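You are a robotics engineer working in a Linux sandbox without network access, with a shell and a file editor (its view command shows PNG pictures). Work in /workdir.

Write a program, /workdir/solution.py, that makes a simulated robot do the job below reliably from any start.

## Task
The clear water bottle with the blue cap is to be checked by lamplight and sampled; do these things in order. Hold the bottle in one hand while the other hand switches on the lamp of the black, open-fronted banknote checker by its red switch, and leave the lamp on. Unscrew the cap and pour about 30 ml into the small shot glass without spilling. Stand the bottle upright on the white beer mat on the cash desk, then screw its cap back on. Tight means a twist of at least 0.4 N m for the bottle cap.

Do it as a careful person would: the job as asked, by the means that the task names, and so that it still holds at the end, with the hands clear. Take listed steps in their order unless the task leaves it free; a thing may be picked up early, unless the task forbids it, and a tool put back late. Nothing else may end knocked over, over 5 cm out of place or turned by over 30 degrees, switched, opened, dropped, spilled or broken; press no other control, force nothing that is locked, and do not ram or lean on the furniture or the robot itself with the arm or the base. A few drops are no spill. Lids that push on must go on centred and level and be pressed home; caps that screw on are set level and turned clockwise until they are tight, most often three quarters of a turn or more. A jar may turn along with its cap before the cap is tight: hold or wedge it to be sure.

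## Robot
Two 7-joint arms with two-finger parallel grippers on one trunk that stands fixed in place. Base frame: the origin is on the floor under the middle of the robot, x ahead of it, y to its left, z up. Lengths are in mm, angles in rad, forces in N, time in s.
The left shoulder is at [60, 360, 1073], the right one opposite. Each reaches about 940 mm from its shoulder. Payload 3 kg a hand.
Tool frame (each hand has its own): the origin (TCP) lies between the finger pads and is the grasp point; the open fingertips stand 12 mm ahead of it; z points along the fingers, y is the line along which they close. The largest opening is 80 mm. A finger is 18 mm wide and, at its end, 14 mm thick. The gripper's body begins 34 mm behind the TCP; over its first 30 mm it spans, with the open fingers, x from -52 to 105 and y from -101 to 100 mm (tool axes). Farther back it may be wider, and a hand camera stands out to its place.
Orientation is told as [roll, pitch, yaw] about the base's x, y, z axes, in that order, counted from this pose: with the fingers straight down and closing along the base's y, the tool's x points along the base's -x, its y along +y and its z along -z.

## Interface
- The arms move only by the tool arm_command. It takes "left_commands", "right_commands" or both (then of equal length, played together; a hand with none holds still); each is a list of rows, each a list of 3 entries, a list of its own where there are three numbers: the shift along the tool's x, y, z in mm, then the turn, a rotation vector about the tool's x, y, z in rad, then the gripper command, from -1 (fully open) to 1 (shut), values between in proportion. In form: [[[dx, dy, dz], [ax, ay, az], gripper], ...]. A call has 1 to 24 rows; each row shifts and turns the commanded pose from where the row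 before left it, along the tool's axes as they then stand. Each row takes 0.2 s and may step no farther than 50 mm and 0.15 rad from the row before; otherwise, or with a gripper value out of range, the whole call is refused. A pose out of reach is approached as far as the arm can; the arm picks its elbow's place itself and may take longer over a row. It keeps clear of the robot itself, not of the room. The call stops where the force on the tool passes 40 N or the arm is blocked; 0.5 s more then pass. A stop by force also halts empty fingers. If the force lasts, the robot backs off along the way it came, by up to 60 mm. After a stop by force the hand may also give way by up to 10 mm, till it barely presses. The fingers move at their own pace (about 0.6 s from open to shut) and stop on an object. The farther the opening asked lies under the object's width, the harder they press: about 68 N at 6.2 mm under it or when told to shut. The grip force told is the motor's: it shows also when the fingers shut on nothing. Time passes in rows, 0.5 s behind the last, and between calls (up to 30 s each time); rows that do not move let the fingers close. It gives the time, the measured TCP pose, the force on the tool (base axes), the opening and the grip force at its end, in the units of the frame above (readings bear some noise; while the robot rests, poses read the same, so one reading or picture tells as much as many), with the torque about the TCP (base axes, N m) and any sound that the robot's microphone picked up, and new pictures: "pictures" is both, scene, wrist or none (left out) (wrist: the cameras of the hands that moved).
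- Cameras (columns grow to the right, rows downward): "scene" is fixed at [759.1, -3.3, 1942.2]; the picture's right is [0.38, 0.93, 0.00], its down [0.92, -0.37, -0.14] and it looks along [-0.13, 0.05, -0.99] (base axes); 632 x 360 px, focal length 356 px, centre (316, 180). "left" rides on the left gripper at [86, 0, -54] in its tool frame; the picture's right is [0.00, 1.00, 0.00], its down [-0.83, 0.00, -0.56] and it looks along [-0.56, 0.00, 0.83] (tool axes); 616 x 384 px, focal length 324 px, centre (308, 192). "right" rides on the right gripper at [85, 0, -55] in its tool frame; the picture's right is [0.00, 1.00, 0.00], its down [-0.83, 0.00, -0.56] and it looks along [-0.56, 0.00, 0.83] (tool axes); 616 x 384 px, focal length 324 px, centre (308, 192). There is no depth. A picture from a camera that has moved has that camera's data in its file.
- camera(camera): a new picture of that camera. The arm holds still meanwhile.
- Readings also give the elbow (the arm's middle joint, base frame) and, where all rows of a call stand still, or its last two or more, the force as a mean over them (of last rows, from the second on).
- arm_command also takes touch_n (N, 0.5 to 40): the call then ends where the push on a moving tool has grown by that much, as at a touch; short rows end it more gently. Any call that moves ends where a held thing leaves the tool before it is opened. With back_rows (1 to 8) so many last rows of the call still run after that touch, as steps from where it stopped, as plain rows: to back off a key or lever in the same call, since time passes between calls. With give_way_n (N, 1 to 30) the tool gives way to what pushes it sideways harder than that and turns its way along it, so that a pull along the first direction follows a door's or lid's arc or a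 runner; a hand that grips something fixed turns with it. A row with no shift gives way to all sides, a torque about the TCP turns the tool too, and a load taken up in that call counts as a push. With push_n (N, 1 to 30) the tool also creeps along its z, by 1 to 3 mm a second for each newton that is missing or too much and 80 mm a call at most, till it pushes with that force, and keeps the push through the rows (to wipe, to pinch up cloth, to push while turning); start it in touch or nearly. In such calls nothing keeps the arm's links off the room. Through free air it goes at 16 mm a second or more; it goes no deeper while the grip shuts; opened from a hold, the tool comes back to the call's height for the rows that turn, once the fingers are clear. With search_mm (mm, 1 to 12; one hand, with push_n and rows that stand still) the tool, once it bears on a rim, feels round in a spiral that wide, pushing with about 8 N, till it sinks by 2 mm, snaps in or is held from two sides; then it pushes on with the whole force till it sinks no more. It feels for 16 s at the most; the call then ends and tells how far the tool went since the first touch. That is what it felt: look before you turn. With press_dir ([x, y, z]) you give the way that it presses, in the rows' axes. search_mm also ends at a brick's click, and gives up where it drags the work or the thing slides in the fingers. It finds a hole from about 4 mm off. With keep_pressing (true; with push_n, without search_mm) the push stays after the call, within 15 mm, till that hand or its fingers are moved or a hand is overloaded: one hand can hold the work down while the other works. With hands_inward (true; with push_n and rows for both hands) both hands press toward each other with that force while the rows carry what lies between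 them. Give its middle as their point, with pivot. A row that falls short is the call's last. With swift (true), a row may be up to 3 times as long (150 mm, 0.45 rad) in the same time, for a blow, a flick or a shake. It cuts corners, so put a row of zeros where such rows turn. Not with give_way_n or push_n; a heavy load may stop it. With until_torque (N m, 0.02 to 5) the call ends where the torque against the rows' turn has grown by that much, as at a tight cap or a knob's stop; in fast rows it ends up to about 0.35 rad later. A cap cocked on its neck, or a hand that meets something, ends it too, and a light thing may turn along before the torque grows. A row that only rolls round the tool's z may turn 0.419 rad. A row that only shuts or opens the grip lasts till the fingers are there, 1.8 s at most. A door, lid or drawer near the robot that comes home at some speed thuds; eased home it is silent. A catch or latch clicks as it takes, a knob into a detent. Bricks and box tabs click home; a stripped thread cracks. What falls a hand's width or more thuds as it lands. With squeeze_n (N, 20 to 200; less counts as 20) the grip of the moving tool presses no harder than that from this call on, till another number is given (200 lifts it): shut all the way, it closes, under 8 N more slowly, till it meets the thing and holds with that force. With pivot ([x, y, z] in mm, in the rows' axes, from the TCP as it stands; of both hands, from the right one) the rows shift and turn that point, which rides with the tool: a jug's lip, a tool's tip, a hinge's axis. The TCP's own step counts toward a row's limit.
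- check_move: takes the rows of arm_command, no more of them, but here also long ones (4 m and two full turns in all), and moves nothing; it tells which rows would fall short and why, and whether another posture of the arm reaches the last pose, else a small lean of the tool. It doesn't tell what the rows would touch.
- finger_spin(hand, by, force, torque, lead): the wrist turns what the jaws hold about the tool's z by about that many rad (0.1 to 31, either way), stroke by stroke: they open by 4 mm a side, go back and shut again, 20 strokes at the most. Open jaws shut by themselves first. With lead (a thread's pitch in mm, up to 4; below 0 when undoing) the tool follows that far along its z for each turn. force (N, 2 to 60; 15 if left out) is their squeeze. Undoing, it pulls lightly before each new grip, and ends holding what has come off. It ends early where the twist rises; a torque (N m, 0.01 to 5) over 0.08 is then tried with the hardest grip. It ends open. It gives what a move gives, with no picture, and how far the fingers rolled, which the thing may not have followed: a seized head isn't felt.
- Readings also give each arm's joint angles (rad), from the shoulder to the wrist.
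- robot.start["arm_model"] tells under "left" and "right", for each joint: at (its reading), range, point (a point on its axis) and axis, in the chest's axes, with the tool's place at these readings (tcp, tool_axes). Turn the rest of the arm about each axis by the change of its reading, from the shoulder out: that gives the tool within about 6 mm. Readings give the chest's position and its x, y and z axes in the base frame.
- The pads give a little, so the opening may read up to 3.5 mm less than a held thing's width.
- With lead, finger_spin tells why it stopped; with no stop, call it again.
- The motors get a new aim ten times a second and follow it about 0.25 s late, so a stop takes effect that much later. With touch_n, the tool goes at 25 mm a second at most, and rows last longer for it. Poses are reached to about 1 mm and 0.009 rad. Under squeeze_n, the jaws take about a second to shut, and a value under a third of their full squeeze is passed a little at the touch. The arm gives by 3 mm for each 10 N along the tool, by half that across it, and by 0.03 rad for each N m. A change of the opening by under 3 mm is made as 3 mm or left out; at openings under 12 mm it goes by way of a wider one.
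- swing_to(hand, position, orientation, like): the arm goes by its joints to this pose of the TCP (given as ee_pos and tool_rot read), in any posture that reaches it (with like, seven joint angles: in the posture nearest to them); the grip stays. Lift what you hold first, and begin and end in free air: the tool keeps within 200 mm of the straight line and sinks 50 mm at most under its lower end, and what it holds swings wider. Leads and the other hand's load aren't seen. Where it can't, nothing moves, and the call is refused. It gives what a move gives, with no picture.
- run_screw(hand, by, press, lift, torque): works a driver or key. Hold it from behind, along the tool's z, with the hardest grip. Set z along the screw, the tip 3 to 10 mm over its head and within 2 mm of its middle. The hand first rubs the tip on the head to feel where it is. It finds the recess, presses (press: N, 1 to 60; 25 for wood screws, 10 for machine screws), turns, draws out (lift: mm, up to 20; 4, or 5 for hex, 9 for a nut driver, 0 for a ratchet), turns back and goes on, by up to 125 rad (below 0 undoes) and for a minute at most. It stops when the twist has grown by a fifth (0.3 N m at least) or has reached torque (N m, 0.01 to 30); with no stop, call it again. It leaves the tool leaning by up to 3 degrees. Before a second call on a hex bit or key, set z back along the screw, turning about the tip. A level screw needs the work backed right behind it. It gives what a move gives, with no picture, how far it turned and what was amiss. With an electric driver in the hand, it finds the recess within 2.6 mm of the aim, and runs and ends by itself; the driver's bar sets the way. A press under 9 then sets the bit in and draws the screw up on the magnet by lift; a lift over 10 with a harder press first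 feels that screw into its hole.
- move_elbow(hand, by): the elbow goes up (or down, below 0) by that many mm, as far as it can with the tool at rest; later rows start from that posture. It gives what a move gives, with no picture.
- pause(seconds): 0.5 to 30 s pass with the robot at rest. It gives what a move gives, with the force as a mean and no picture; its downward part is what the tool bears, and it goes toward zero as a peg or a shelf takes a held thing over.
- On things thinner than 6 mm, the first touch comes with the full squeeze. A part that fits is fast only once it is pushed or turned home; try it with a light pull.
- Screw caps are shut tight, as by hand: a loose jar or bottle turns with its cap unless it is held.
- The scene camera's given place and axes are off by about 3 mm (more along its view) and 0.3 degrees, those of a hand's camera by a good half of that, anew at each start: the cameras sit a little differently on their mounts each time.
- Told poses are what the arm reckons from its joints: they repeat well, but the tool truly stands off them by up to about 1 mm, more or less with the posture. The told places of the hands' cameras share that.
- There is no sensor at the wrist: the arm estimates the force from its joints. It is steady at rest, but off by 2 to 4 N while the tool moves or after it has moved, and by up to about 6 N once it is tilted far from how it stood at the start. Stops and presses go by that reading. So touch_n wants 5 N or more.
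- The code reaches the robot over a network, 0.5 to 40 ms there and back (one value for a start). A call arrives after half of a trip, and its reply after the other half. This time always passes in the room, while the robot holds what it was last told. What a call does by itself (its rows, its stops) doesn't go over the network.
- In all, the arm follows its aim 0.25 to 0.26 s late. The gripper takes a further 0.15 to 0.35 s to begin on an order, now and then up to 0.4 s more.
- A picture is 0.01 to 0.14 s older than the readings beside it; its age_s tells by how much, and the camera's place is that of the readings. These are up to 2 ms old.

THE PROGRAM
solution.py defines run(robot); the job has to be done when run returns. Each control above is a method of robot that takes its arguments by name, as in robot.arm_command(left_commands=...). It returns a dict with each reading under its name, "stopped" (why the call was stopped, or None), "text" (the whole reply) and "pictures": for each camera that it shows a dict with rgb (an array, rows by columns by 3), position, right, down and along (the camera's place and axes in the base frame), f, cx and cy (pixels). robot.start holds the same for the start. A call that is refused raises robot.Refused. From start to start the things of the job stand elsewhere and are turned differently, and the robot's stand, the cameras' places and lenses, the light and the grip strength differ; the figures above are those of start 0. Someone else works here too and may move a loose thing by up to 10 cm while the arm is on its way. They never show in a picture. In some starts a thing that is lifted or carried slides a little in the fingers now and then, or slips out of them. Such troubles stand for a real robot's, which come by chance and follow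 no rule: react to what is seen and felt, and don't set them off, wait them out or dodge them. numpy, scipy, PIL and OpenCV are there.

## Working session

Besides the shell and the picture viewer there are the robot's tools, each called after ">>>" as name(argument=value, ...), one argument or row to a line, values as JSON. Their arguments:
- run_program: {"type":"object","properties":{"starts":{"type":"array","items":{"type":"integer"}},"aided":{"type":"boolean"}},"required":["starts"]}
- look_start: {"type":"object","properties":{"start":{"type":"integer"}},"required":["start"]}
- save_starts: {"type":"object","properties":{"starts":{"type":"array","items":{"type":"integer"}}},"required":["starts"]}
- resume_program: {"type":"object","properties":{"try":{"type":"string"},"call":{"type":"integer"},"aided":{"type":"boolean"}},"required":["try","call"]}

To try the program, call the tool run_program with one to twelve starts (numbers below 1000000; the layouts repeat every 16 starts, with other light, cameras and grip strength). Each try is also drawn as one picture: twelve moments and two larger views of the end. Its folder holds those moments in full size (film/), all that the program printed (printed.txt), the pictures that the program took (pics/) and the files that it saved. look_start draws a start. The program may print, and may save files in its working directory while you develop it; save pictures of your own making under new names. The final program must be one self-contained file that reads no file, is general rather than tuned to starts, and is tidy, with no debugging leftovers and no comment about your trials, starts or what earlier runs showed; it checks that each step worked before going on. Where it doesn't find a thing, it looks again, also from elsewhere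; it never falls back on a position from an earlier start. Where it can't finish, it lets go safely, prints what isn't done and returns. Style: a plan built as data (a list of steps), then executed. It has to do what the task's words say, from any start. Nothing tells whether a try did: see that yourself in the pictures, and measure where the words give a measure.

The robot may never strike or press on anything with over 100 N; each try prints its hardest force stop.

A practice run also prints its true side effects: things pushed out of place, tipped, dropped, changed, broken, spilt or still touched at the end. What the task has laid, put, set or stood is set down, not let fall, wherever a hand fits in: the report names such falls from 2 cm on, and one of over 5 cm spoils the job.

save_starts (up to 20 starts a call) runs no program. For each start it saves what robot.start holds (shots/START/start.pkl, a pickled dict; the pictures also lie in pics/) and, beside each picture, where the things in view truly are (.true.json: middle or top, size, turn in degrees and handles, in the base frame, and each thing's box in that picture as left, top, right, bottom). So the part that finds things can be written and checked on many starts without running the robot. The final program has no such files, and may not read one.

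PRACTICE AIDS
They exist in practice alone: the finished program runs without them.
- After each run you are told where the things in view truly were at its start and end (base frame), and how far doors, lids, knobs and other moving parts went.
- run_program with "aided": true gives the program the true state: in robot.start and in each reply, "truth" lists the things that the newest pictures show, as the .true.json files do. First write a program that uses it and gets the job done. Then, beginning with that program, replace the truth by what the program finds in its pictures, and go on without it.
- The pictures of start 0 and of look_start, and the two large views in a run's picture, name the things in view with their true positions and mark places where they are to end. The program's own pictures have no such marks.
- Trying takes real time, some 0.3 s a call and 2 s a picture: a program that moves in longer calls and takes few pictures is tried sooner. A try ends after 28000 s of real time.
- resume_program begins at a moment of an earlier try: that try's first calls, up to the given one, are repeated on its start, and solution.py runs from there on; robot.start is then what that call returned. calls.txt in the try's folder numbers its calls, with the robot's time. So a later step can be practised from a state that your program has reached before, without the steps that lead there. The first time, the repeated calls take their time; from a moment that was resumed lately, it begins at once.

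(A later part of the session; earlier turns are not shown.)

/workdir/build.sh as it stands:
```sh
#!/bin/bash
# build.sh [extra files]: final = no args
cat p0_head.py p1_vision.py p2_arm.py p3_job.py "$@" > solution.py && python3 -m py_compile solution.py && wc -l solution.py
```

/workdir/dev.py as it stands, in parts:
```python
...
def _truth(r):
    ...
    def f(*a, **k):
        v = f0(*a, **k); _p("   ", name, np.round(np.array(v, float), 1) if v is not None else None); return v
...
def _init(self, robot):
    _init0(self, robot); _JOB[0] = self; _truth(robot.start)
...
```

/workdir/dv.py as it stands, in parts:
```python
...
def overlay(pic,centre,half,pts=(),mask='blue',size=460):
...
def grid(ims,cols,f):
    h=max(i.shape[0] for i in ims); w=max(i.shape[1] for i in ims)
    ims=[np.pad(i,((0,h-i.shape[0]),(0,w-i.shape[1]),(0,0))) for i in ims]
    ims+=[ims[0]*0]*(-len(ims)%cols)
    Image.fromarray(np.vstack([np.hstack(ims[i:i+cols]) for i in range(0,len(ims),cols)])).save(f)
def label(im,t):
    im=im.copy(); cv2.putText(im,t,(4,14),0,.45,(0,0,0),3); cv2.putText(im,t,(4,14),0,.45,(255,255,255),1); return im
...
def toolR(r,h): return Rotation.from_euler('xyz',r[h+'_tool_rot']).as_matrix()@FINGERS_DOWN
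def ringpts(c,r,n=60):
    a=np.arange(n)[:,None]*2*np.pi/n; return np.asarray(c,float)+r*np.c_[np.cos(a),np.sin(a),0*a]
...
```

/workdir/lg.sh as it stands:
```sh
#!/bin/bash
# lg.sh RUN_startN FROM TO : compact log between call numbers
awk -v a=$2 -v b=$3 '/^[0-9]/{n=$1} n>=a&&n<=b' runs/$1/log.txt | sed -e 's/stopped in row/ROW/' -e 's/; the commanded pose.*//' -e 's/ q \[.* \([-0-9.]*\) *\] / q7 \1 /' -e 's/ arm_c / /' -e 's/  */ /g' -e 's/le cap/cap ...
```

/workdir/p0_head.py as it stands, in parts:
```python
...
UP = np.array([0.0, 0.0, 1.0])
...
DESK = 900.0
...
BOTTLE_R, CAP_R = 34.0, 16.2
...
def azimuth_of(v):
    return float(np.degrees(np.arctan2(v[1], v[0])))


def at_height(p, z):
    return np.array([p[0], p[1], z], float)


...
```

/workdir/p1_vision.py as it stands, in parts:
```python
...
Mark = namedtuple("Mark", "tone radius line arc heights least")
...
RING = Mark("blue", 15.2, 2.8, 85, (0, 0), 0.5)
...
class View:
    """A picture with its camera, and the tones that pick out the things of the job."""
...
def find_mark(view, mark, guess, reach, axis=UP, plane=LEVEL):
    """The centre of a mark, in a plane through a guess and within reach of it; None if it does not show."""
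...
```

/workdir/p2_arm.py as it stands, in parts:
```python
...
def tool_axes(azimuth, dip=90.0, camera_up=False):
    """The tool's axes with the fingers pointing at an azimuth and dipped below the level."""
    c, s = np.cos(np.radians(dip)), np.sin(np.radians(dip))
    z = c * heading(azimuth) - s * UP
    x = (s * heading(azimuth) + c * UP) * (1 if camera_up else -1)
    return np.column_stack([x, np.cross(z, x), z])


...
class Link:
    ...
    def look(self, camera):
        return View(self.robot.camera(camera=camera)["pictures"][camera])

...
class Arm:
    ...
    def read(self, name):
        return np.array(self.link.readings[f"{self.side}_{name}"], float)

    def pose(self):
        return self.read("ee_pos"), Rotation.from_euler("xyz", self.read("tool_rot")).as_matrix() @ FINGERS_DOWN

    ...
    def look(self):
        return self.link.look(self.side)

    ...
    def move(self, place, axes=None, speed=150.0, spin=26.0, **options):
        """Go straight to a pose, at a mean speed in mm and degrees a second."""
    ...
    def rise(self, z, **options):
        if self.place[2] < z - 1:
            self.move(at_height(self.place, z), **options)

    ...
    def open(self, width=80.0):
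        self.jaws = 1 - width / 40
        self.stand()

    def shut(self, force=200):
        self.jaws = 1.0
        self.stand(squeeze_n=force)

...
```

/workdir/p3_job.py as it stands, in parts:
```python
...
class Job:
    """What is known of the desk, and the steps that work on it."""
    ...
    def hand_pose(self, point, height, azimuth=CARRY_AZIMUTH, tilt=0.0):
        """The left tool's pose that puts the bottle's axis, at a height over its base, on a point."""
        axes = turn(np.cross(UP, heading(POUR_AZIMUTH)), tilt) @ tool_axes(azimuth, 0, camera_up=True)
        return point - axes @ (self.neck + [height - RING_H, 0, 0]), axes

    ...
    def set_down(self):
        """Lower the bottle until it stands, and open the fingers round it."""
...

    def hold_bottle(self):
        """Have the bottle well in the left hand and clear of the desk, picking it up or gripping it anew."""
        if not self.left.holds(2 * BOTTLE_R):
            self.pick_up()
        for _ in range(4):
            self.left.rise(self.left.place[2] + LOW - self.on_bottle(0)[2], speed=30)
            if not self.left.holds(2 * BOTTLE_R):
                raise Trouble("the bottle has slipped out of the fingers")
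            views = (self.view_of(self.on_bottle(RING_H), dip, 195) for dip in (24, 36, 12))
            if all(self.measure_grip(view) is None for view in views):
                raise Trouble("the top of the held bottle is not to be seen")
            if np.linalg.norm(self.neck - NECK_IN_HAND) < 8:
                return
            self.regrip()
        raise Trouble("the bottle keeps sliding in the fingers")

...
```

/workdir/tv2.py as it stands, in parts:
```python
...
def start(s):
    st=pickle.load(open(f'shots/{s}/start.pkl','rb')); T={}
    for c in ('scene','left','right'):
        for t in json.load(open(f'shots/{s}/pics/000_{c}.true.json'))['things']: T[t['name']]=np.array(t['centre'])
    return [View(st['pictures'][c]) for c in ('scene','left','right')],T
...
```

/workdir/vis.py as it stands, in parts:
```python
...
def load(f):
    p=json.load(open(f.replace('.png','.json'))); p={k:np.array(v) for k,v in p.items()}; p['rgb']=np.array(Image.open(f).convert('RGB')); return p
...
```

View /workdir/runs/015_start10/film.png

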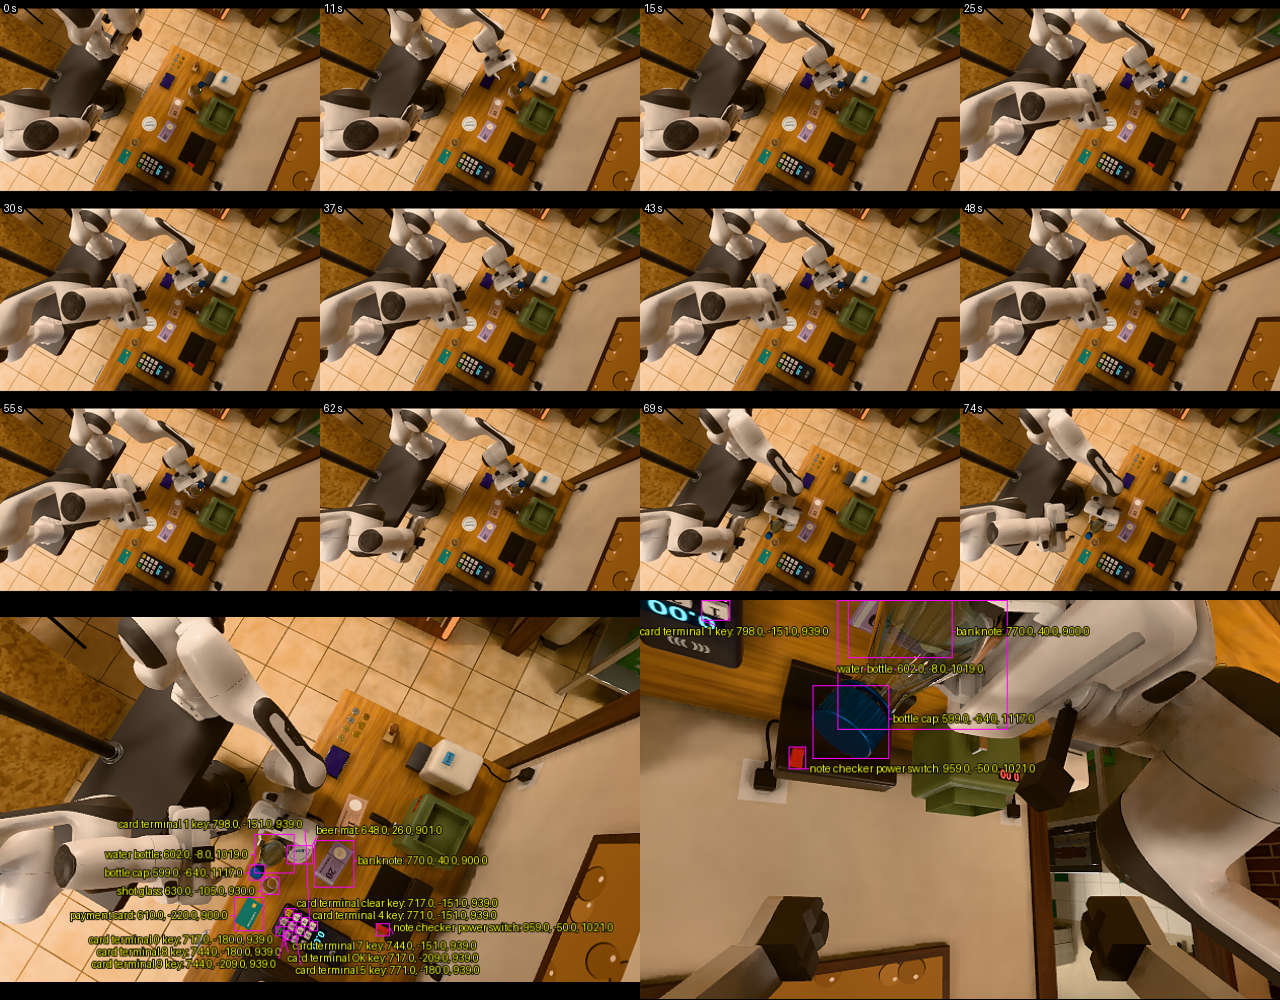

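```bash
cd /workdir && ./lg.sh 015_start7 14 46 230 | sed 's/hold_bottle/hb/; s/ cap \[.*//' | cut -c1-200; ./lg.sh 015_start13 49 70 230 | sed 's/hold_bottle/hb/; s/ cap \[.*//'| cut -c1-200
```

```text
14 t13.6 hb:566/pick_up:540 l [ 791.5 173.6 1017. ] F [-2.2 -1.7 0.7] Tz 0.43 w 79.9 79.9 q7 0.5  | true bottle [ 793 172 1019] tilt 0 yaw 3 in hand [2. 0.1 2.2]
16 t15.3 hb:566/pick_up:541/grip_bottle:544 l [ 791.5 173.7 1017.2] F [-1.9 -1.7 1. ] Tz 0.38 w 67.7 79.9 q7 0.5  | true bottle [ 793 172 1019] tilt 0 yaw 3 in hand [1.8 0.2 2.3]
18 t16.8 hb:568 l [ 791.6 174.4 1043.9] F [-2. -1. -5.1] Tz 0.38 w 68 79.9 q7 0.6  | true bottle [ 792 173 1045] tilt 0 yaw 5 in hand [1.1 0.7 1.3]
20 t19.6 hb:572/view_of:475 r [ 649.5 63.7 1272.7] F [ 0.5 0.2 -1.4] Tz -0.17 w 68 79.9 q7  | true bottle [ 792 174 1046] tilt 0 yaw 5 in hand [2. 0. 0.6]
22 hb:572/view_of:476 look right | true bottle [ 792 174 1046] tilt 0 yaw 5 in hand [2. 0. 0.6]
 find SHUT_CAP [ 791.9 174.1 1158.6] score 0.91 err [-0.1 1.1 -0.4]
23 t23.3 regrip:559/set_down:553 l [ 792.5 174.1 1017.4] F [-1.1 -2.2 -2.7] Tz 0.22 w 68 79.9 q7 0.5 ["ROW 15 (left hand): the force on the tool changed by as much as was asked | true bottle [ 793 173
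25 t24.3 regrip:559/set_down:555 l [ 791.8 174.2 1017.5] F [-1.1 -2.4 -0.4] Tz 0.19 w 79.9 79.9 q7 0.5 
 !! MOVED water bottle [793.0, 173.0, 1019.0] -> [788.0, 169.0, 1019.0]  | true bottle [ 788 169 1019] tilt 0 yaw 6 in hand [1.5 6.4 0.9]
27 t25.2 regrip:560 l [ 790.1 175.2 1017.4] F [-1. -3.4 0. ] Tz 0.19 w 79.9 79.9 q7 0.5  | true bottle [ 787 170 1019] tilt 0 yaw 4 in hand [1.6 5.9 1.4]
29 t26.9 regrip:561/grip_bottle:544 l [ 790.1 175.7 1017.6] F [-1.4 -1.4 0.8] Tz 0.18 w 67.3 79.9 q7 0.5  | true bottle [ 792 174 1019] tilt 0 yaw 2 in hand [ 1.4 -0.1 2.6]
31 t28.4 hb:568 l [ 790.1 175.7 1043.3] F [-0.4 -2.1 -3.2] Tz 0.17 w 67.3 79.9 q7 0.6  | true bottle [ 792 173 1045] tilt 0 yaw 2 in hand [1.7 0.6 3.2]
33 t29.4 hb:572/view_of:475 r [ 648.8 64.6 1271.6] F [ 0.7 1. -0.4] Tz -0.05 w 67.3 79.9 q7  | true bottle [ 792 173 1045] tilt 0 yaw 2 in hand [1.5 0.7 3.3]
35 hb:572/view_of:476 look right | true bottle [ 792 173 1045] tilt 0 yaw 2 in hand [1.5 0.7 3.3]
 find SHUT_CAP [ 791.5 173.8 1158. ] score 0.87 err [-0.5 0.8 -1. ]
36 t33.1 regrip:559/set_down:553 l [ 790.4 176. 1017.5] F [-1.5 -1.7 -2.9] Tz 0.35 w 67.3 79.9 q7 0.5 ["ROW 15 (left hand): the force on the tool changed by as much as was asked | true bottle [ 793 17
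38 t34.3 regrip:559/set_down:555 l [ 790.3 175.8 1017.5] F [-1.9 -2.1 -0.1] Tz 0.32 w 79.9 79.9 q7 0.5 
 !! MOVED water bottle [793.0, 174.0, 1019.0] -> [787.0, 171.0, 1019.0]  | true bottle [ 787 171 1019] tilt 0 yaw 5 in hand [1.5 5.7 1. ]
40 t35.2 regrip:560 l [ 790.4 176. 1018.4] F [-1.4 -1.9 -0.3] Tz 0.3 w 79.9 79.9 q7 0.5  | true bottle [ 787 171 1019] tilt 0 yaw 5 in hand [0.6 6. 1.1]
42 t37.1 regrip:561/grip_bottle:544 l [ 790.4 175.7 1018.5] F [-2.5 -3.5 2.5] Tz 0.28 w 68 79.9 q7 0.5  | true bottle [ 791 174 1019] tilt 1 yaw 4 in hand [0.5 0.8 1.6]
44 t38.7 hb:568 l [ 790.5 175.8 1043.8] F [-1.6 -1.7 -3.9] Tz 0.35 w 68 79.9 q7 0.6  | true bottle [ 791 174 1044] tilt 1 yaw 4 in hand [0.2 0.9 1.6]
46 t39.6 hb:572/view_of:475 r [ 649.1 64.3 1272.5] F [ 1.1 1.2 -1.4] Tz -0.01 w 68 79.9 q7  | true bottle [ 791 174 1044] tilt 1 yaw 4 in hand [0.4 0.9 1.5]


49 t44.8 regrip:559/set_down:553 l [ 726.1 207.4 1018.2] F [ 1.6 -0.6 -3.3] Tz 0.25 w 67.3 79.9 q7 0.5 ["ROW 14 (left hand): the force on the tool changed by as much as was asked | true bottle [ 732 2
51 t45.8 regrip:559/set_down:555 l [ 726.1 207.4 1018.4] F [ 1. -0.6 1.6] Tz 0.3 w 79.9 79.9 q7 0.5  | true bottle [ 732 202 1019] tilt 0 yaw 32 in hand [ 0.6 -0.1 8. ]
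53 t46.8 regrip:560 l [ 726.4 205.7 1017.4] F [ 2. -0.4 1.2] Tz 0.02 w 79.9 79.9 q7 0.5  | true bottle [ 732 202 1019] tilt 0 yaw 32 in hand [ 1.6 -1.2 6.6]
55 t48.5 regrip:561/grip_bottle:544 l [ 726.7 206.1 1017.6] F [ 2.9 1.5 -0.3] Tz -0.07 w 67.3 79.9 q7 0.5  | true bottle [ 732 202 1019] tilt 0 yaw 32 in hand [ 1.4 -0.7 6.7]
57 t50.2 hb:568 l [ 727.2 205.8 1043.6] F [ 1.8 0.8 -5.9] Tz -0.11 w 67.3 79.9 q7 0.5  | true bottle [ 731 203 1025] tilt 0 yaw 32 in hand [-18.6 -0.6 4.7]
 !! SLID water bottle [ 1.4 -0.7 6.7] -> [-18.6 -0.6 4.7]
59 t51.2 hb:572/view_of:475 r [ 620.8 96.3 1260.6] F [-0.1 0.5 -0.8] Tz 0.06 w 67.3 79.9 q7 -0.1  | true bottle [ 731 203 1025] tilt 0 yaw 32 in hand [-18.7 -0.6 4.7]
61 hb:572/view_of:476 look right | true bottle [ 731 203 1025] tilt 0 yaw 32 in hand [-18.7 -0.6 4.7]
 find SHUT_CAP [ 729.4 203.7 1141.6] score 0.91 err [-2.6 1.7 2.6]
62 t53.5 hb:576/regrip:559/set_down:553 l [ 726.7 206. 1037.5] F [ 1. 0.6 -3.6] Tz 0.06 w 67.3 79.9 q7 0.5 ["ROW 8 (left hand): the force on the tool changed by as much as was asked | true bottle [ 73
64 t54.7 hb:576/regrip:559/set_down:555 l [ 726.7 206. 1037.7] F [0.7 0.4 0.2] Tz 0.13 w 79.9 79.9 q7 0.5  | true bottle [ 731 203 1019] tilt 0 yaw 32 in hand [-18.7 -0.8 5.1]
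66 t56.1 hb:576/regrip:560 l [ 727. 205.4 1017.3] F [ 1.4 -0.7 0.3] Tz 0.06 w 79.9 79.9 q7 0.5  | true bottle [ 731 203 1019] tilt 0 yaw 32 in hand [ 1.7 -1. 4.6]
68 t57.6 hb:576/regrip:561/grip_bottle:544 l [ 727. 205.6 1017.6] F [ 2.3 -1.2 1.2] Tz 0.09 w 67.3 79.9 q7 0.5  | true bottle [ 731 203 1019] tilt 0 yaw 32 in hand [ 1.4 -0.9 4.7]
70 t59.2 hb:568 l [ 727.2 205.3 1043.8] F [ 2.1 -0.6 -5.8] Tz 0.1 w 67.3 79.9 q7 0.5  | true bottle [ 731 202 1045] tilt 0 yaw 32 in hand [ 1.2 -0.2 5. ]
```

```bash
cd /workdir && sed -n '18,26p' runs/015_start7/calls.txt | cut -c1-150; cat >> dev.py <<'E'
def resume_job(robot, ljaws=1.0, rjaws=-1.0, **state):
    j = Job.__new__(Job); _JOB[0] = j
    robot.start.setdefault("pictures", {})
    for c in ("right", "left", "scene"): robot.start["pictures"][c] = robot.camera(camera=c)["pictures"][c]
    _init(j, robot); j.left.jaws, j.right.jaws = ljaws, rjaws
    for k, v in state.items(): setattr(j, k, np.array(v, float) if isinstance(v, (list, tuple)) else v)
    return j
E
cat > st.py <<'E'
import pickle,sys,glob,numpy as np
fs=[f for f in sorted(glob.glob(f'runs/{sys.argv[1]}/*.pkl')) if int(f.split('/')[-1][:3])<=int(sys.argv[2])]
s=pickle.load(open(fs[-1],'rb'))['state']
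print(', '.join(f"{k}={np.round(v,2).tolist()}" for k,v in s.items()))
E
python3 st.py 015_start7 22
cat > x6.py <<E
_WATCH = True
def run(robot):
    j = resume_job(robot, $(python3 st.py 015_start7 22))
    j.left.look()
    j.set_down(); j.left.look()
    p, A = j.left.place, j.left.axes
    j.left.move(p - 15 * A[:, 2], speed=30); j.left.move(p - 65 * A[:, 2], speed=60)
    j.left.move(p + 20 * UP); j.left.shut(); j.left.rise(j.left.place[2] + 20); j.left.look()
    j.set_down(); j.left.move(p - 6 * A[:, 2]); j.left.shut(); j.left.rise(j.left.place[2] + 20); j.left.look()
    j.left.move((600, 0, 1045), tool_axes(-85, 0, True)); j.left.look()
E
./build.sh dev.py x6.py
```

```text
18 16.8 s arm_command
19 16.8 s camera
20 19.6 s arm_command
21 19.6 s camera
22 19.6 s camera
23 23.3 s arm_command
24 23.4 s camera
25 24.3 s arm_command
26 24.3 s camera
973 solution.pyTraceback (most recent call last):
  File "/workdir/st.py", line 4, in <module>
    print(', '.join(f"{k}={np.round(v,2).tolist()}" for k,v in s.items()))
          ~~~~~~~~~^^^^^^^^^^^^^^^^^^^^^^^^^^^^^^^^^^^^^^^^^^^^^^^^^^^^^^
  File "/workdir/st.py", line 4, in <genexpr>
    print(', '.join(f"{k}={np.round(v,2).tolist()}" for k,v in s.items()))
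                           ~~~~~~~~^^^^^
    return _wrapfunc(a, 'round', decimals=decimals, out=out)
    return _wrapit(obj, method, *args, **kwds)
    result = getattr(arr, method)(*args, **kwds)
numpy._core._exceptions._UFuncOutputCastingError: Cannot cast ufunc 'multiply' output from dtype('float64') to dtype('bool') with casting rule 'same_kind'
Traceback (most recent call last):
  File "/workdir/st.py", line 4, in <module>
    print(', '.join(f"{k}={np.round(v,2).tolist()}" for k,v in s.items()))
          ~~~~~~~~~^^^^^^^^^^^^^^^^^^^^^^^^^^^^^^^^^^^^^^^^^^^^^^^^^^^^^^
  File "/workdir/st.py", line 4, in <genexpr>
    print(', '.join(f"{k}={np.round(v,2).tolist()}" for k,v in s.items()))
                           ~~~~~~~~^^^^^
numpy._core._exceptions._UFuncOutputCastingError: Cannot cast ufunc 'multiply' output from dtype('float64') to dtype('bool') with casting rule 'same_kind'
```

>>> resume_program(
  try="015_start7",
  call=20,
  aided=true,
)

```text
start 7: the program ran to its end; ended at 41 s after 34 calls; force stops 0; side effects: water bottle is still touched; picture: runs/016_start7/film.png
truly, at the start (base frame, mm): water bottle middle [793.0, 172.0, 1019.0], turned 3.0 degrees; note checker power switch middle [959.0, -200.0, 1021.0], turned to -25.0 degrees (shut -25.0, open 25.0); shot glass middle [693.0, -236.0, 930.0], turned 152.0 degrees; beer mat middle [605.0, -76.0, 901.0], turned 121.0 degrees; bottle cap middle [793.0, 172.0, 1132.0], turned 3.0 degrees; one-unit coin middle [600.0, 265.0, 901.0], turned -107.0 degrees; card terminal clear key middle [717.0, -301.0, 939.0], slid to -0.0 (shut 0.0, open 3.0); ink pad middle [620.0, 180.0, 906.0], turned -90.0 degrees
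truly, at the end (base frame, mm): water bottle middle [600.0, -6.0, 1047.0], turned -13.0 degrees; note checker power switch middle [959.0, -200.0, 1021.0], turned to -25.0 degrees (shut -25.0, open 25.0); shot glass middle [693.0, -236.0, 930.0], turned 152.0 degrees; beer mat middle [605.0, -76.0, 901.0], turned 121.0 degrees; banknote without a foil stripe middle [750.0, 50.0, 900.0], its own corners [[709.0, 111.0, 900.0], [723.0, -18.0, 900.0], [791.0, -11.0, 900.0], [777.0, 118.0, 900.0]], 100% lying open; ink pad middle [620.0, 180.0, 906.0], turned -90.0 degrees; banknote middle [770.0, -110.0, 900.0], its own corners [[742.0, -42.0, 900.0], [730.0, -172.0, 900.0], [798.0, -178.0, 901.0], [810.0, -48.0, 900.0]], 100% lying open; coin counter crank middle [847.0, 75.0, 945.0], turned to -0.0 degrees (shut 0.0, open 360.0); brass token middle [640.0, 300.0, 901.0], turned -88.0 degrees; card terminal clear key middle [717.0, -301.0, 939.0], slid to -0.0 (shut 0.0, open 3.0); card terminal 7 key middle [744.0, -301.0, 939.0], slid to -0.0 (shut 0.0, open 3.0); card terminal 4 key middle [771.0, -301.0, 939.0], slid to -0.0 (shut 0.0, open 3.0); two-unit coin middle [600.0, 335.0, 901.0], turned 15.0 degrees; card terminal 0 key middle [717.0, -330.0, 939.0], slid to -0.0 (shut 0.0, open 3.0); brass token middle [640.0, 335.0, 901.0], turned 59.0 degrees; card terminal 8 key middle [744.0, -330.0, 939.0], slid to -0.0 (shut 0.0, open 3.0)
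truly, parts that move: note checker power switch turns from -25 (shut) to 25 (open) degrees: -25 at the start, -25 to -25 on the way, -25 at the end; card terminal clear key slides from 0 (shut) to 3 (open) mm: -0 at the start, -0 to -0 on the way, -0 at the end; label printer print key slides from 0 (shut) to 3 (open) mm: -0 at the start, -0 to -0 on the way, -0 at the end; coin counter crank turns from 0 (shut) to 360 (open) degrees: -0 at the start, -0 to -0 on the way, -0 at the end; card terminal 7 key slides from 0 (shut) to 3 (open) mm: -0 at the start, -0 to -0 on the way, -0 at the end; card terminal 4 key slides from 0 (shut) to 3 (open) mm: -0 at the start, -0 to -0 on the way, -0 at the end; card terminal 0 key slides from 0 (shut) to 3 (open) mm: -0 at the start, -0 to -0 on the way, -0 at the end; card terminal 8 key slides from 0 (shut) to 3 (open) mm: -0 at the start, -0 to -0 on the way, -0 at the end
```

```bash
cd /workdir && sed -i 's/np.round(v,2).tolist()/v if isinstance(v,bool) else np.round(v,2).tolist()/' st.py && ./lg.sh 016_start7 1 40 230 | sed 's/hold_bottle/hb/; s/ cap \[.*//' | cut -c1-200; cat > tv14.py <<'E'
from dv import *
ims=[label(np.clip(pickle.load(open(f,'rb'))['pic']['rgb']*1.3,0,255).astype(np.uint8),f[9:]) for f in sorted(glob.glob('runs/016_start7/*_left.pkl'))]
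grid([ims[0],ims[2],ims[3],ims[4]],2,'v/caps.png')
E
python3 tv14.py
```

```text
1 look left | true bottle [ 792 174 1046] tilt 0 yaw 5 in hand [ 1.8 -0.1 0.8]
2 t23.3 set_down:553 l [ 792.4 173.8 1017.4] F [-1.1 -2.2 -2.7] Tz 0.22 w 68 79.9 q7 0.5 ["ROW 15 (left hand): the force on the tool changed by as much as was asked | true bottle [ 793 173 1019] tilt 
4 t24.3 set_down:555 l [ 791.9 174.3 1017.5] F [-1.1 -2.4 -0.4] Tz 0.19 w 79.9 79.9 q7 0.5 
 !! MOVED water bottle [793.0, 173.0, 1019.0] -> [788.0, 169.0, 1019.0]  | true bottle [ 788 169 1019] tilt 0 yaw 6 in hand [1.5 6.5 0.9]
6 look left | true bottle [ 788 169 1019] tilt 0 yaw 6 in hand [1.5 6.5 0.9]
7 t25.5 l [ 781. 184.6 1017.4] F [-1.4 -2.1 -1.7] Tz 0.15 w 79.9 79.9 q7 0.5 
 !! MOVED water bottle [788.0, 169.0, 1019.0] -> [778.0, 179.0, 1019.0]  | true bottle [ 778 179 1019] tilt 0 yaw 4 in hand [1.6 6.1 1.8]
9 t27 l [ 745.4 220.1 1017.4] F [-1.6 -1.5 0.7] Tz 0.3 w 79.9 79.9 q7 0.5 
 !! MOVED water bottle [778.0, 179.0, 1019.0] -> [775.0, 181.0, 1019.0]  | true bottle [ 775 181 1019] tilt 0 yaw -3
11 t28.2 l [ 791.7 174.4 1037.3] F [-1.6 -1.6 1.4] Tz 0.28 w 79.9 79.9 q7 0.6 
 !! MOVED water bottle [775.0, 181.0, 1019.0] -> [788.0, 170.0, 1020.0]  | true bottle [ 788 170 1020] tilt 3 yaw 22 in hand [-17.3 5.7 0.4]
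13 t29.8 l [ 791.6 173.8 1038.3] F [-1.4 -1.9 3.4] Tz 0.25 w 68.7 79.9 q7 0.6  | true bottle [ 791 173 1020] tilt 4 yaw 24 in hand [-18.3 1. 0.1]
15 t30.8 l [ 792. 173.6 1056.7] F [ 0. -2.1 -4.2] Tz 0.27 w 68.7 79.9 q7 0.6  | true bottle [ 792 172 1039] tilt 4 yaw 24 in hand [-17.7 1.1 1.1]
17 look left | true bottle [ 792 172 1039] tilt 4 yaw 24 in hand [-17.7 1.1 1.1]
18 t33.7 set_down:553 l [ 792. 174.2 1038.2] F [-1.7 -1.8 -3. ] Tz 0.26 w 68.7 79.9 q7 0.6 ["ROW 12 (left hand): the force on the tool changed by as much as was asked | true bottle [ 792 173 1020] til
20 t34.9 set_down:555 l [ 791.9 173.9 1038.6] F [-2.6 -2.5 0.2] Tz 0.28 w 79.9 79.9 q7 0.6 
 !! MOVED water bottle [792.0, 173.0, 1020.0] -> [788.0, 169.0, 1020.0]  | true bottle [ 788 169 1020] tilt 2 yaw 25 in hand [-18.6 6.2 0.6]
22 t35.8 l [ 787.8 179.1 1016.2] F [-2.6 -2.2 1.2] Tz 0.32 w 79.9 79.9 q7 0.5  | true bottle [ 788 170 1019] tilt 0 yaw 26 in hand [2.8 6.4 6.5]
24 t37.5 l [ 787.5 178.6 1016.7] F [-1.6 -1.4 0.3] Tz 0.2 w 67.7 79.9 q7 0.5  | true bottle [ 791 174 1019] tilt 0 yaw 27 in hand [2.3 0.8 5.7]
26 t38.4 l [ 788. 178.3 1036.3] F [-0.2 -1.9 -3.1] Tz 0.25 w 67.7 79.9 q7 0.6  | true bottle [ 792 174 1038] tilt 0 yaw 27 in hand [1.7 0.3 5.9]
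28 look left | true bottle [ 792 174 1038] tilt 0 yaw 27 in hand [1.7 0.3 5.9]
29 t40.8 l [ 599.3 -0.1 1044.8] F [-1.3 -1.3 -3.4] Tz 0.29 w 67.7 79.9 q7 0.7  | true bottle [ 600 -6 1047] tilt 0 yaw -13 in hand [ 2.2 -0.2 5.9]
31 look left | true bottle [ 600 -6 1047] tilt 0 yaw -13 in hand [ 2.2 -0.2 5.9]
```

View /workdir/v/caps.png

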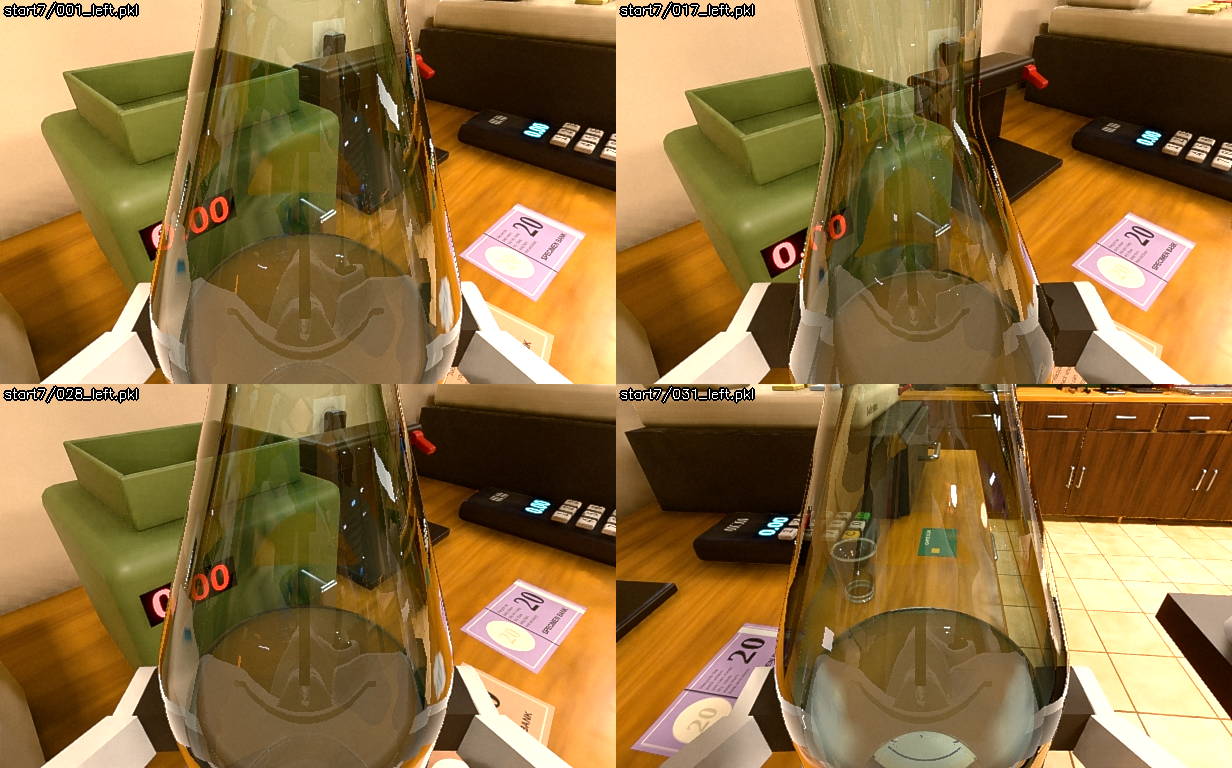

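```bash
cd /workdir && cat > x6.py <<E
_WATCH = False
def tr(j):
    _truth(j.link.robot.camera(camera="scene")); t = _T["water bottle"]; p, R = j.left.pose()
    return R.T @ (np.array(t["centre"]) - p), t["yaw"], t["tilt"], float(j.left.read("width")), float(j.left.read("grasp_force"))
def run(robot):
    j = resume_job(robot, ljaws=-1.0)
    p, A = j.left.place, j.left.axes
    for f in (30, 30, 30, 45, 45, 45, 200, 200, 45, 45, 30, 30, 200):
        j.left.shut(f); j.left.rise(p[2] + 15); a = tr(j)
        j.set_down(); print(f, *a, "->", *tr(j)[:1])
        j.left.move(p, A)
E
./build.sh dev.py x6.py
```

```text
974 solution.py
```

>>> resume_program(
  try="015_start7",
  call=14,
  aided=true,
)

```text
start 7: the program ran to its end; ended at 105 s after 94 calls; force stops 0; side effects: none; picture: runs/017_start7/film.png
truly, at the start (base frame, mm): water bottle middle [793.0, 172.0, 1019.0], turned 3.0 degrees; note checker power switch middle [959.0, -200.0, 1021.0], turned to -25.0 degrees (shut -25.0, open 25.0); shot glass middle [693.0, -236.0, 930.0], turned 152.0 degrees; beer mat middle [605.0, -76.0, 901.0], turned 121.0 degrees; bottle cap middle [793.0, 172.0, 1132.0], turned 3.0 degrees; one-unit coin middle [600.0, 265.0, 901.0], turned -107.0 degrees; card terminal clear key middle [717.0, -301.0, 939.0], slid to -0.0 (shut 0.0, open 3.0); ink pad middle [620.0, 180.0, 906.0], turned -90.0 degrees
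truly, at the end (base frame, mm): water bottle middle [793.0, 171.0, 1019.0], turned 1.0 degrees; note checker power switch middle [959.0, -200.0, 1021.0], turned to -25.0 degrees (shut -25.0, open 25.0); shot glass middle [693.0, -236.0, 930.0], turned 152.0 degrees; beer mat middle [605.0, -76.0, 901.0], turned 121.0 degrees; bottle cap middle [793.0, 171.0, 1132.0], turned 1.0 degrees; coin counter crank middle [847.0, 75.0, 945.0], turned to -0.0 degrees (shut 0.0, open 360.0); banknote without a foil stripe middle [750.0, 50.0, 900.0], its own corners [[709.0, 111.0, 900.0], [723.0, -18.0, 900.0], [791.0, -11.0, 900.0], [777.0, 118.0, 900.0]], 100% lying open; label printer print key middle [920.0, 320.0, 1014.0], slid to -0.0 (shut 0.0, open 3.0); ink pad middle [620.0, 180.0, 906.0], turned -90.0 degrees; coin counter middle [980.0, 110.0, 985.0], turned -90.0 degrees; rubber stamp middle [740.0, 350.0, 939.0], turned 90.0 degrees; label printer middle [925.0, 320.0, 955.0], turned -90.0 degrees; brass token middle [640.0, 300.0, 901.0], turned -88.0 degrees; one-unit coin middle [600.0, 265.0, 901.0], turned -107.0 degrees; token drawer middle [690.0, 80.0, 763.0], slid to 0.0 (shut 0.0, open 336.0); banknote middle [770.0, -110.0, 900.0], its own corners [[742.0, -42.0, 900.0], [730.0, -172.0, 900.0], [798.0, -178.0, 901.0], [810.0, -48.0, 900.0]], 100% lying open
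truly, parts that move: note checker power switch turns from -25 (shut) to 25 (open) degrees: -25 at the start, -25 to -25 on the way, -25 at the end; card terminal clear key slides from 0 (shut) to 3 (open) mm: -0 at the start, -0 to -0 on the way, -0 at the end; label printer print key slides from 0 (shut) to 3 (open) mm: -0 at the start, -0 to -0 on the way, -0 at the end; coin counter crank turns from 0 (shut) to 360 (open) degrees: -0 at the start, -0 to -0 on the way, -0 at the end; token drawer slides from 0 (shut) to 336 (open) mm: 0 at the start, 0 to 0 on the way, 0 at the end
30 [-13.8   0.3   2.1] 2.0 0 67.7 28.6 -> [-13.7   0.3   2.1]
30 [1.2 0.3 1. ] 2.0 0 67.7 26.4 -> [ 0.9 -0.1  1.5]
30 [1.4 0.7 1.9] 2.0 0 67.7 25.7 -> [ 0.9 -0.4  1.7]
45 [ 1.5 -0.2  1.6] 2.0 0 67.7 40.2 -> [ 1.2 -0.2  2.3]
45 [2.  0.5 1.9] 2.0 0 67.3 40.9 -> [2.1 0.3 1.8]
45 [1.7 0.1 1.3] 2.0 0 67.3 40.7 -> [ 1.3 -0.1  1.5]
200 [ 1.8 -0.1  1.1] 2.0 0 67.3 68.1 -> [ 2.  -0.2  0.6]
200 [1.9 0.2 1. ] 2.0 0 67.3 67.6 -> [1.7 0.3 1.4]
45 [2.1 0.2 0.8] 2.0 0 67.3 41.7 -> [1.7 1.1 1. ]
45 [ 1.4 -0.3  1.8] 1.0 0 67.3 40.2 -> [ 1.7 -0.2  2.5]
30 [1.6 0.3 1.3] 1.0 0 67.3 27.6 -> [1.4 0.6 1.6]
30 [ 2.3 -0.5  2.5] 1.0 1 67.7 27.0 -> [1.2 0.2 2.5]
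200 [1.6 0.3 3.4] 1.0 0 67.3 68.0 -> [1.5 0.7 2.5]
```

```bash
cd /workdir && cat > x6.py <<E
_WATCH = False
def tr(j):
    _truth(j.link.robot.camera(camera="scene")); t = _T["water bottle"]; p, R = j.left.pose()
    return R.T @ (np.array(t["centre"]) - p), round(t["yaw"] - azimuth_of(R[:, 2]), 0), t["tilt"]
def run(robot):
    j = resume_job(robot, ljaws=-1.0)
    az = azimuth_of(j.left.axes[:, 2])
    for f in (200, 40):
      for k in range(14):
        j.left.move(*j.hand_pose(at_height(_T["water bottle"]["centre"], DESK), 0, az + 3 - 1.7 * k))
        j.left.shut(f); j.left.rise(j.left.place[2] + 8); w = float(j.left.read("width"))
        j.set_down(); print(f, w, *tr(j))
E
./build.sh dev.py x6.py
```

```text
975 solution.py
```

>>> resume_program(
  try="015_start7",
  call=14,
  aided=true,
)

```text
start 7: the program ran to its end; ended at 197 s after 171 calls; force stops 0; side effects: none; picture: runs/018_start7/film.png
truly, at the start (base frame, mm): water bottle middle [793.0, 172.0, 1019.0], turned 3.0 degrees; note checker power switch middle [959.0, -200.0, 1021.0], turned to -25.0 degrees (shut -25.0, open 25.0); shot glass middle [693.0, -236.0, 930.0], turned 152.0 degrees; beer mat middle [605.0, -76.0, 901.0], turned 121.0 degrees; bottle cap middle [793.0, 172.0, 1132.0], turned 3.0 degrees; one-unit coin middle [600.0, 265.0, 901.0], turned -107.0 degrees; card terminal clear key middle [717.0, -301.0, 939.0], slid to -0.0 (shut 0.0, open 3.0); ink pad middle [620.0, 180.0, 906.0], turned -90.0 degrees
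truly, at the end (base frame, mm): water bottle middle [782.0, 163.0, 1019.0], turned 3.0 degrees; note checker power switch middle [959.0, -200.0, 1021.0], turned to -25.0 degrees (shut -25.0, open 25.0); shot glass middle [693.0, -236.0, 930.0], turned 152.0 degrees; beer mat middle [605.0, -76.0, 901.0], turned 121.0 degrees; bottle cap middle [782.0, 163.0, 1132.0], turned 3.0 degrees; coin counter crank middle [847.0, 75.0, 945.0], turned to -0.0 degrees (shut 0.0, open 360.0); banknote without a foil stripe middle [750.0, 50.0, 900.0], its own corners [[709.0, 111.0, 900.0], [723.0, -18.0, 900.0], [791.0, -11.0, 900.0], [777.0, 118.0, 900.0]], 100% lying open; ink pad middle [620.0, 180.0, 906.0], turned -90.0 degrees; label printer print key middle [920.0, 320.0, 1014.0], slid to -0.0 (shut 0.0, open 3.0); coin counter middle [980.0, 110.0, 985.0], turned -90.0 degrees; rubber stamp middle [740.0, 350.0, 939.0], turned 90.0 degrees; brass token middle [640.0, 300.0, 901.0], turned -88.0 degrees; label printer middle [925.0, 320.0, 955.0], turned -90.0 degrees; one-unit coin middle [600.0, 265.0, 901.0], turned -107.0 degrees; brass token middle [640.0, 335.0, 901.0], turned 59.0 degrees; one-unit coin middle [600.0, 300.0, 901.0], turned -60.0 degrees
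truly, parts that move: note checker power switch turns from -25 (shut) to 25 (open) degrees: -25 at the start, -25 to -25 on the way, -25 at the end; card terminal clear key slides from 0 (shut) to 3 (open) mm: -0 at the start, -0 to -0 on the way, -0 at the end; coin counter crank turns from 0 (shut) to 360 (open) degrees: -0 at the start, -0 to -0 on the way, -0 at the end; label printer print key slides from 0 (shut) to 3 (open) mm: -0 at the start, -0 to -0 on the way, -0 at the end; token drawer slides from 0 (shut) to 336 (open) mm: 0 at the start, 0 to 0 on the way, 0 at the end
200 67.3 [0.9 0.3 2.1] 44.0 0
200 67.3 [0.7 0.8 2.7] 46.0 0
200 67.7 [1.  6.2 0.9] 51.0 0
200 68.3 [0.4 0.7 1.6] 51.0 0
200 69.0 [ 0.8 -0.8  3.6] 53.0 0
200 69.0 [ 1.  -0.2  2.3] 55.0 0
200 69.0 [0.8 0.9 2.3] 57.0 0
200 69.0 [1.2 0.6 1.9] 58.0 0
200 69.0 [ 1.1 -0.1  2.3] 60.0 0
200 69.0 [0.6 0.2 2.9] 62.0 0
200 69.0 [ 0.8 -0.1  1.9] 63.0 0
200 69.0 [0.6 4.9 3.9] 63.0 0
200 69.0 [ 1.  -0.   2.7] 65.0 0
200 68.7 [0.9 0.3 3.3] 67.0 0
40 67.3 [0.9 0.3 2. ] 45.0 0
40 67.7 [ 0.7 -0.9  3.6] 46.0 0
40 68.0 [1.7 0.6 2.7] 48.0 0
40 68.3 [0.9 0.  1.8] 49.0 0
40 68.7 [ 0.8 -0.4  2.9] 51.0 0
40 69.0 [ 0.6 -0.   3.4] 53.0 0
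40 69.0 [0.9 0.4 2.1] 54.0 0
40 69.4 [0.6 0.4 2.7] 56.0 0
40 69.4 [ 2.7 -0.6  2.3] 58.0 0
40 69.4 [0.7 0.6 2.2] 60.0 0
40 69.4 [ 0.4 -0.4  2.7] 61.0 0
40 69.4 [0.8 0.3 3. ] 63.0 0
40 69.0 [ 0.4 -0.1  3.2] 65.0 0
40 69.0 [1.4 0.3 1.4] 67.0 0
```

```bash
cd /workdir
cat > tv17.py <<'E'
from dv import *
M=Mark("blue",CAP_R,0,175,(-9,8.5),0)
ims=[]
for f in sorted(glob.glob('runs/014_start*/*_right.pkl')+glob.glob('runs/012_start*/*_right.pkl')):
    d=pickle.load(open(f,'rb'))
    if d['state'].get('capped',True) or not ('sight' in d['who'] or '014_start7' in f): continue
    R=toolR(d['readings'],'right'); p=np.array(d['readings']['right_ee_pos']); v=View(d['pic'])
    DESK_FRONT=0
    r=find_mark(v,M,p+3*R[:,2],14,-R[:,2],R.T[[0,2]]); t=R.T@(np.array(d['truth']['bottle cap']['centre'])-p)
    print(f[5:-10],R.T@(r-p),t,round(v.score,2))
    if len(ims)<60: ims.append(label(overlay(d['pic'],r,35,np.r_[ringpts([0,0,9],CAP_R,24),ringpts([0,0,-8.5],CAP_R,24)]@R.T+r,mask=None,size=250),f[5:-10]))
grid(ims[::3][:10],5,'v/caps.png')
E
python3 tv17.py | head -50
```

```text
012_start12/209 [-0.4 -0.   4.4] [-1.2  0.2  6.7] 0.96
012_start12/212 [-12.2  -0.   13. ] [-1.1  0.1  6.2] 0.54
012_start14/207 [-1.   0.   5.6] [-0.3 -0.6  4.2] 0.87
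012_start14/210 [-0.5 -0.   5.3] [0.4 0.4 4.7] 0.91
012_start15/200 [-4.2 -0.   9.1] [ 0.6 -0.6  8. ] 0.85
012_start15/203 [-2.5  0.   9. ] [-0.4  0.2  8.4] 0.95
012_start3/225 [-5.7 -0.   8.4] [-0.5  0.5  5.2] 0.71
012_start3/228 [-1.8 -0.   6.8] [-0.4  0.   5.2] 0.86
012_start4/207 [-8.2  0.  11. ] [-1.1  0.2  6.8] 0.66
012_start4/210 [-5.   0.   8.6] [-0.8  0.6  6.4] 0.89
012_start6/211 [-3.2 -0.   9. ] [-1.   0.1  8.1] 0.99
012_start6/214 [-5.4  0.  10.2] [-2.   0.5  8.7] 0.91
012_start7/232 [-1.  -0.  13.6] [ 1.2  0.7 13. ] 0.97
012_start7/235 [-9.4 -0.  18.9] [ 1.8  0.3 12.8] 0.5
012_start8/196 [-0.3 -0.   6.5] [0.6 0.5 6.7] 0.99
012_start8/199 [0.8 0.  7.9] [0.3 0.7 7.2] 0.94
014_start1/270 [-2.5 -0.   8.3] [ 0.5 -0.5  7. ] 0.95
014_start1/273 [-12.2  -0.   14.8] [-0.8 -0.   6.9] 0.71
014_start29/268 [-2.9 -0.   6.6] [-1.6 -0.2  7.1] 0.98
014_start29/271 [-1.4  0.   5.8] [-1.2 -0.1  7.1] 0.58<string>:168: RuntimeWarning: Mean of empty slice.
numpy/_core/_methods.py:136: RuntimeWarning: invalid value encountered in divide
  ret = um.true_divide(
Traceback (most recent call last):
  File "/workdir/tv17.py", line 9, in <module>
    r=find_mark(v,M,p+3*R[:,2],14,-R[:,2],R.T[[0,2]]); t=R.T@(np.array(d['truth']['bottle cap']['centre'])-p)
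  File "<string>", line 184, in find_mark
  File "<string>", line 170, in mark_scores
  File "<string>", line 137, in at_pixels
cv2.error: OpenCV(4.12.0) /io/opencv/modules/imgproc/src/imgwarp.cpp:1703: error: (-215:Assertion failed) !_map1.empty() in function 'remap'
```

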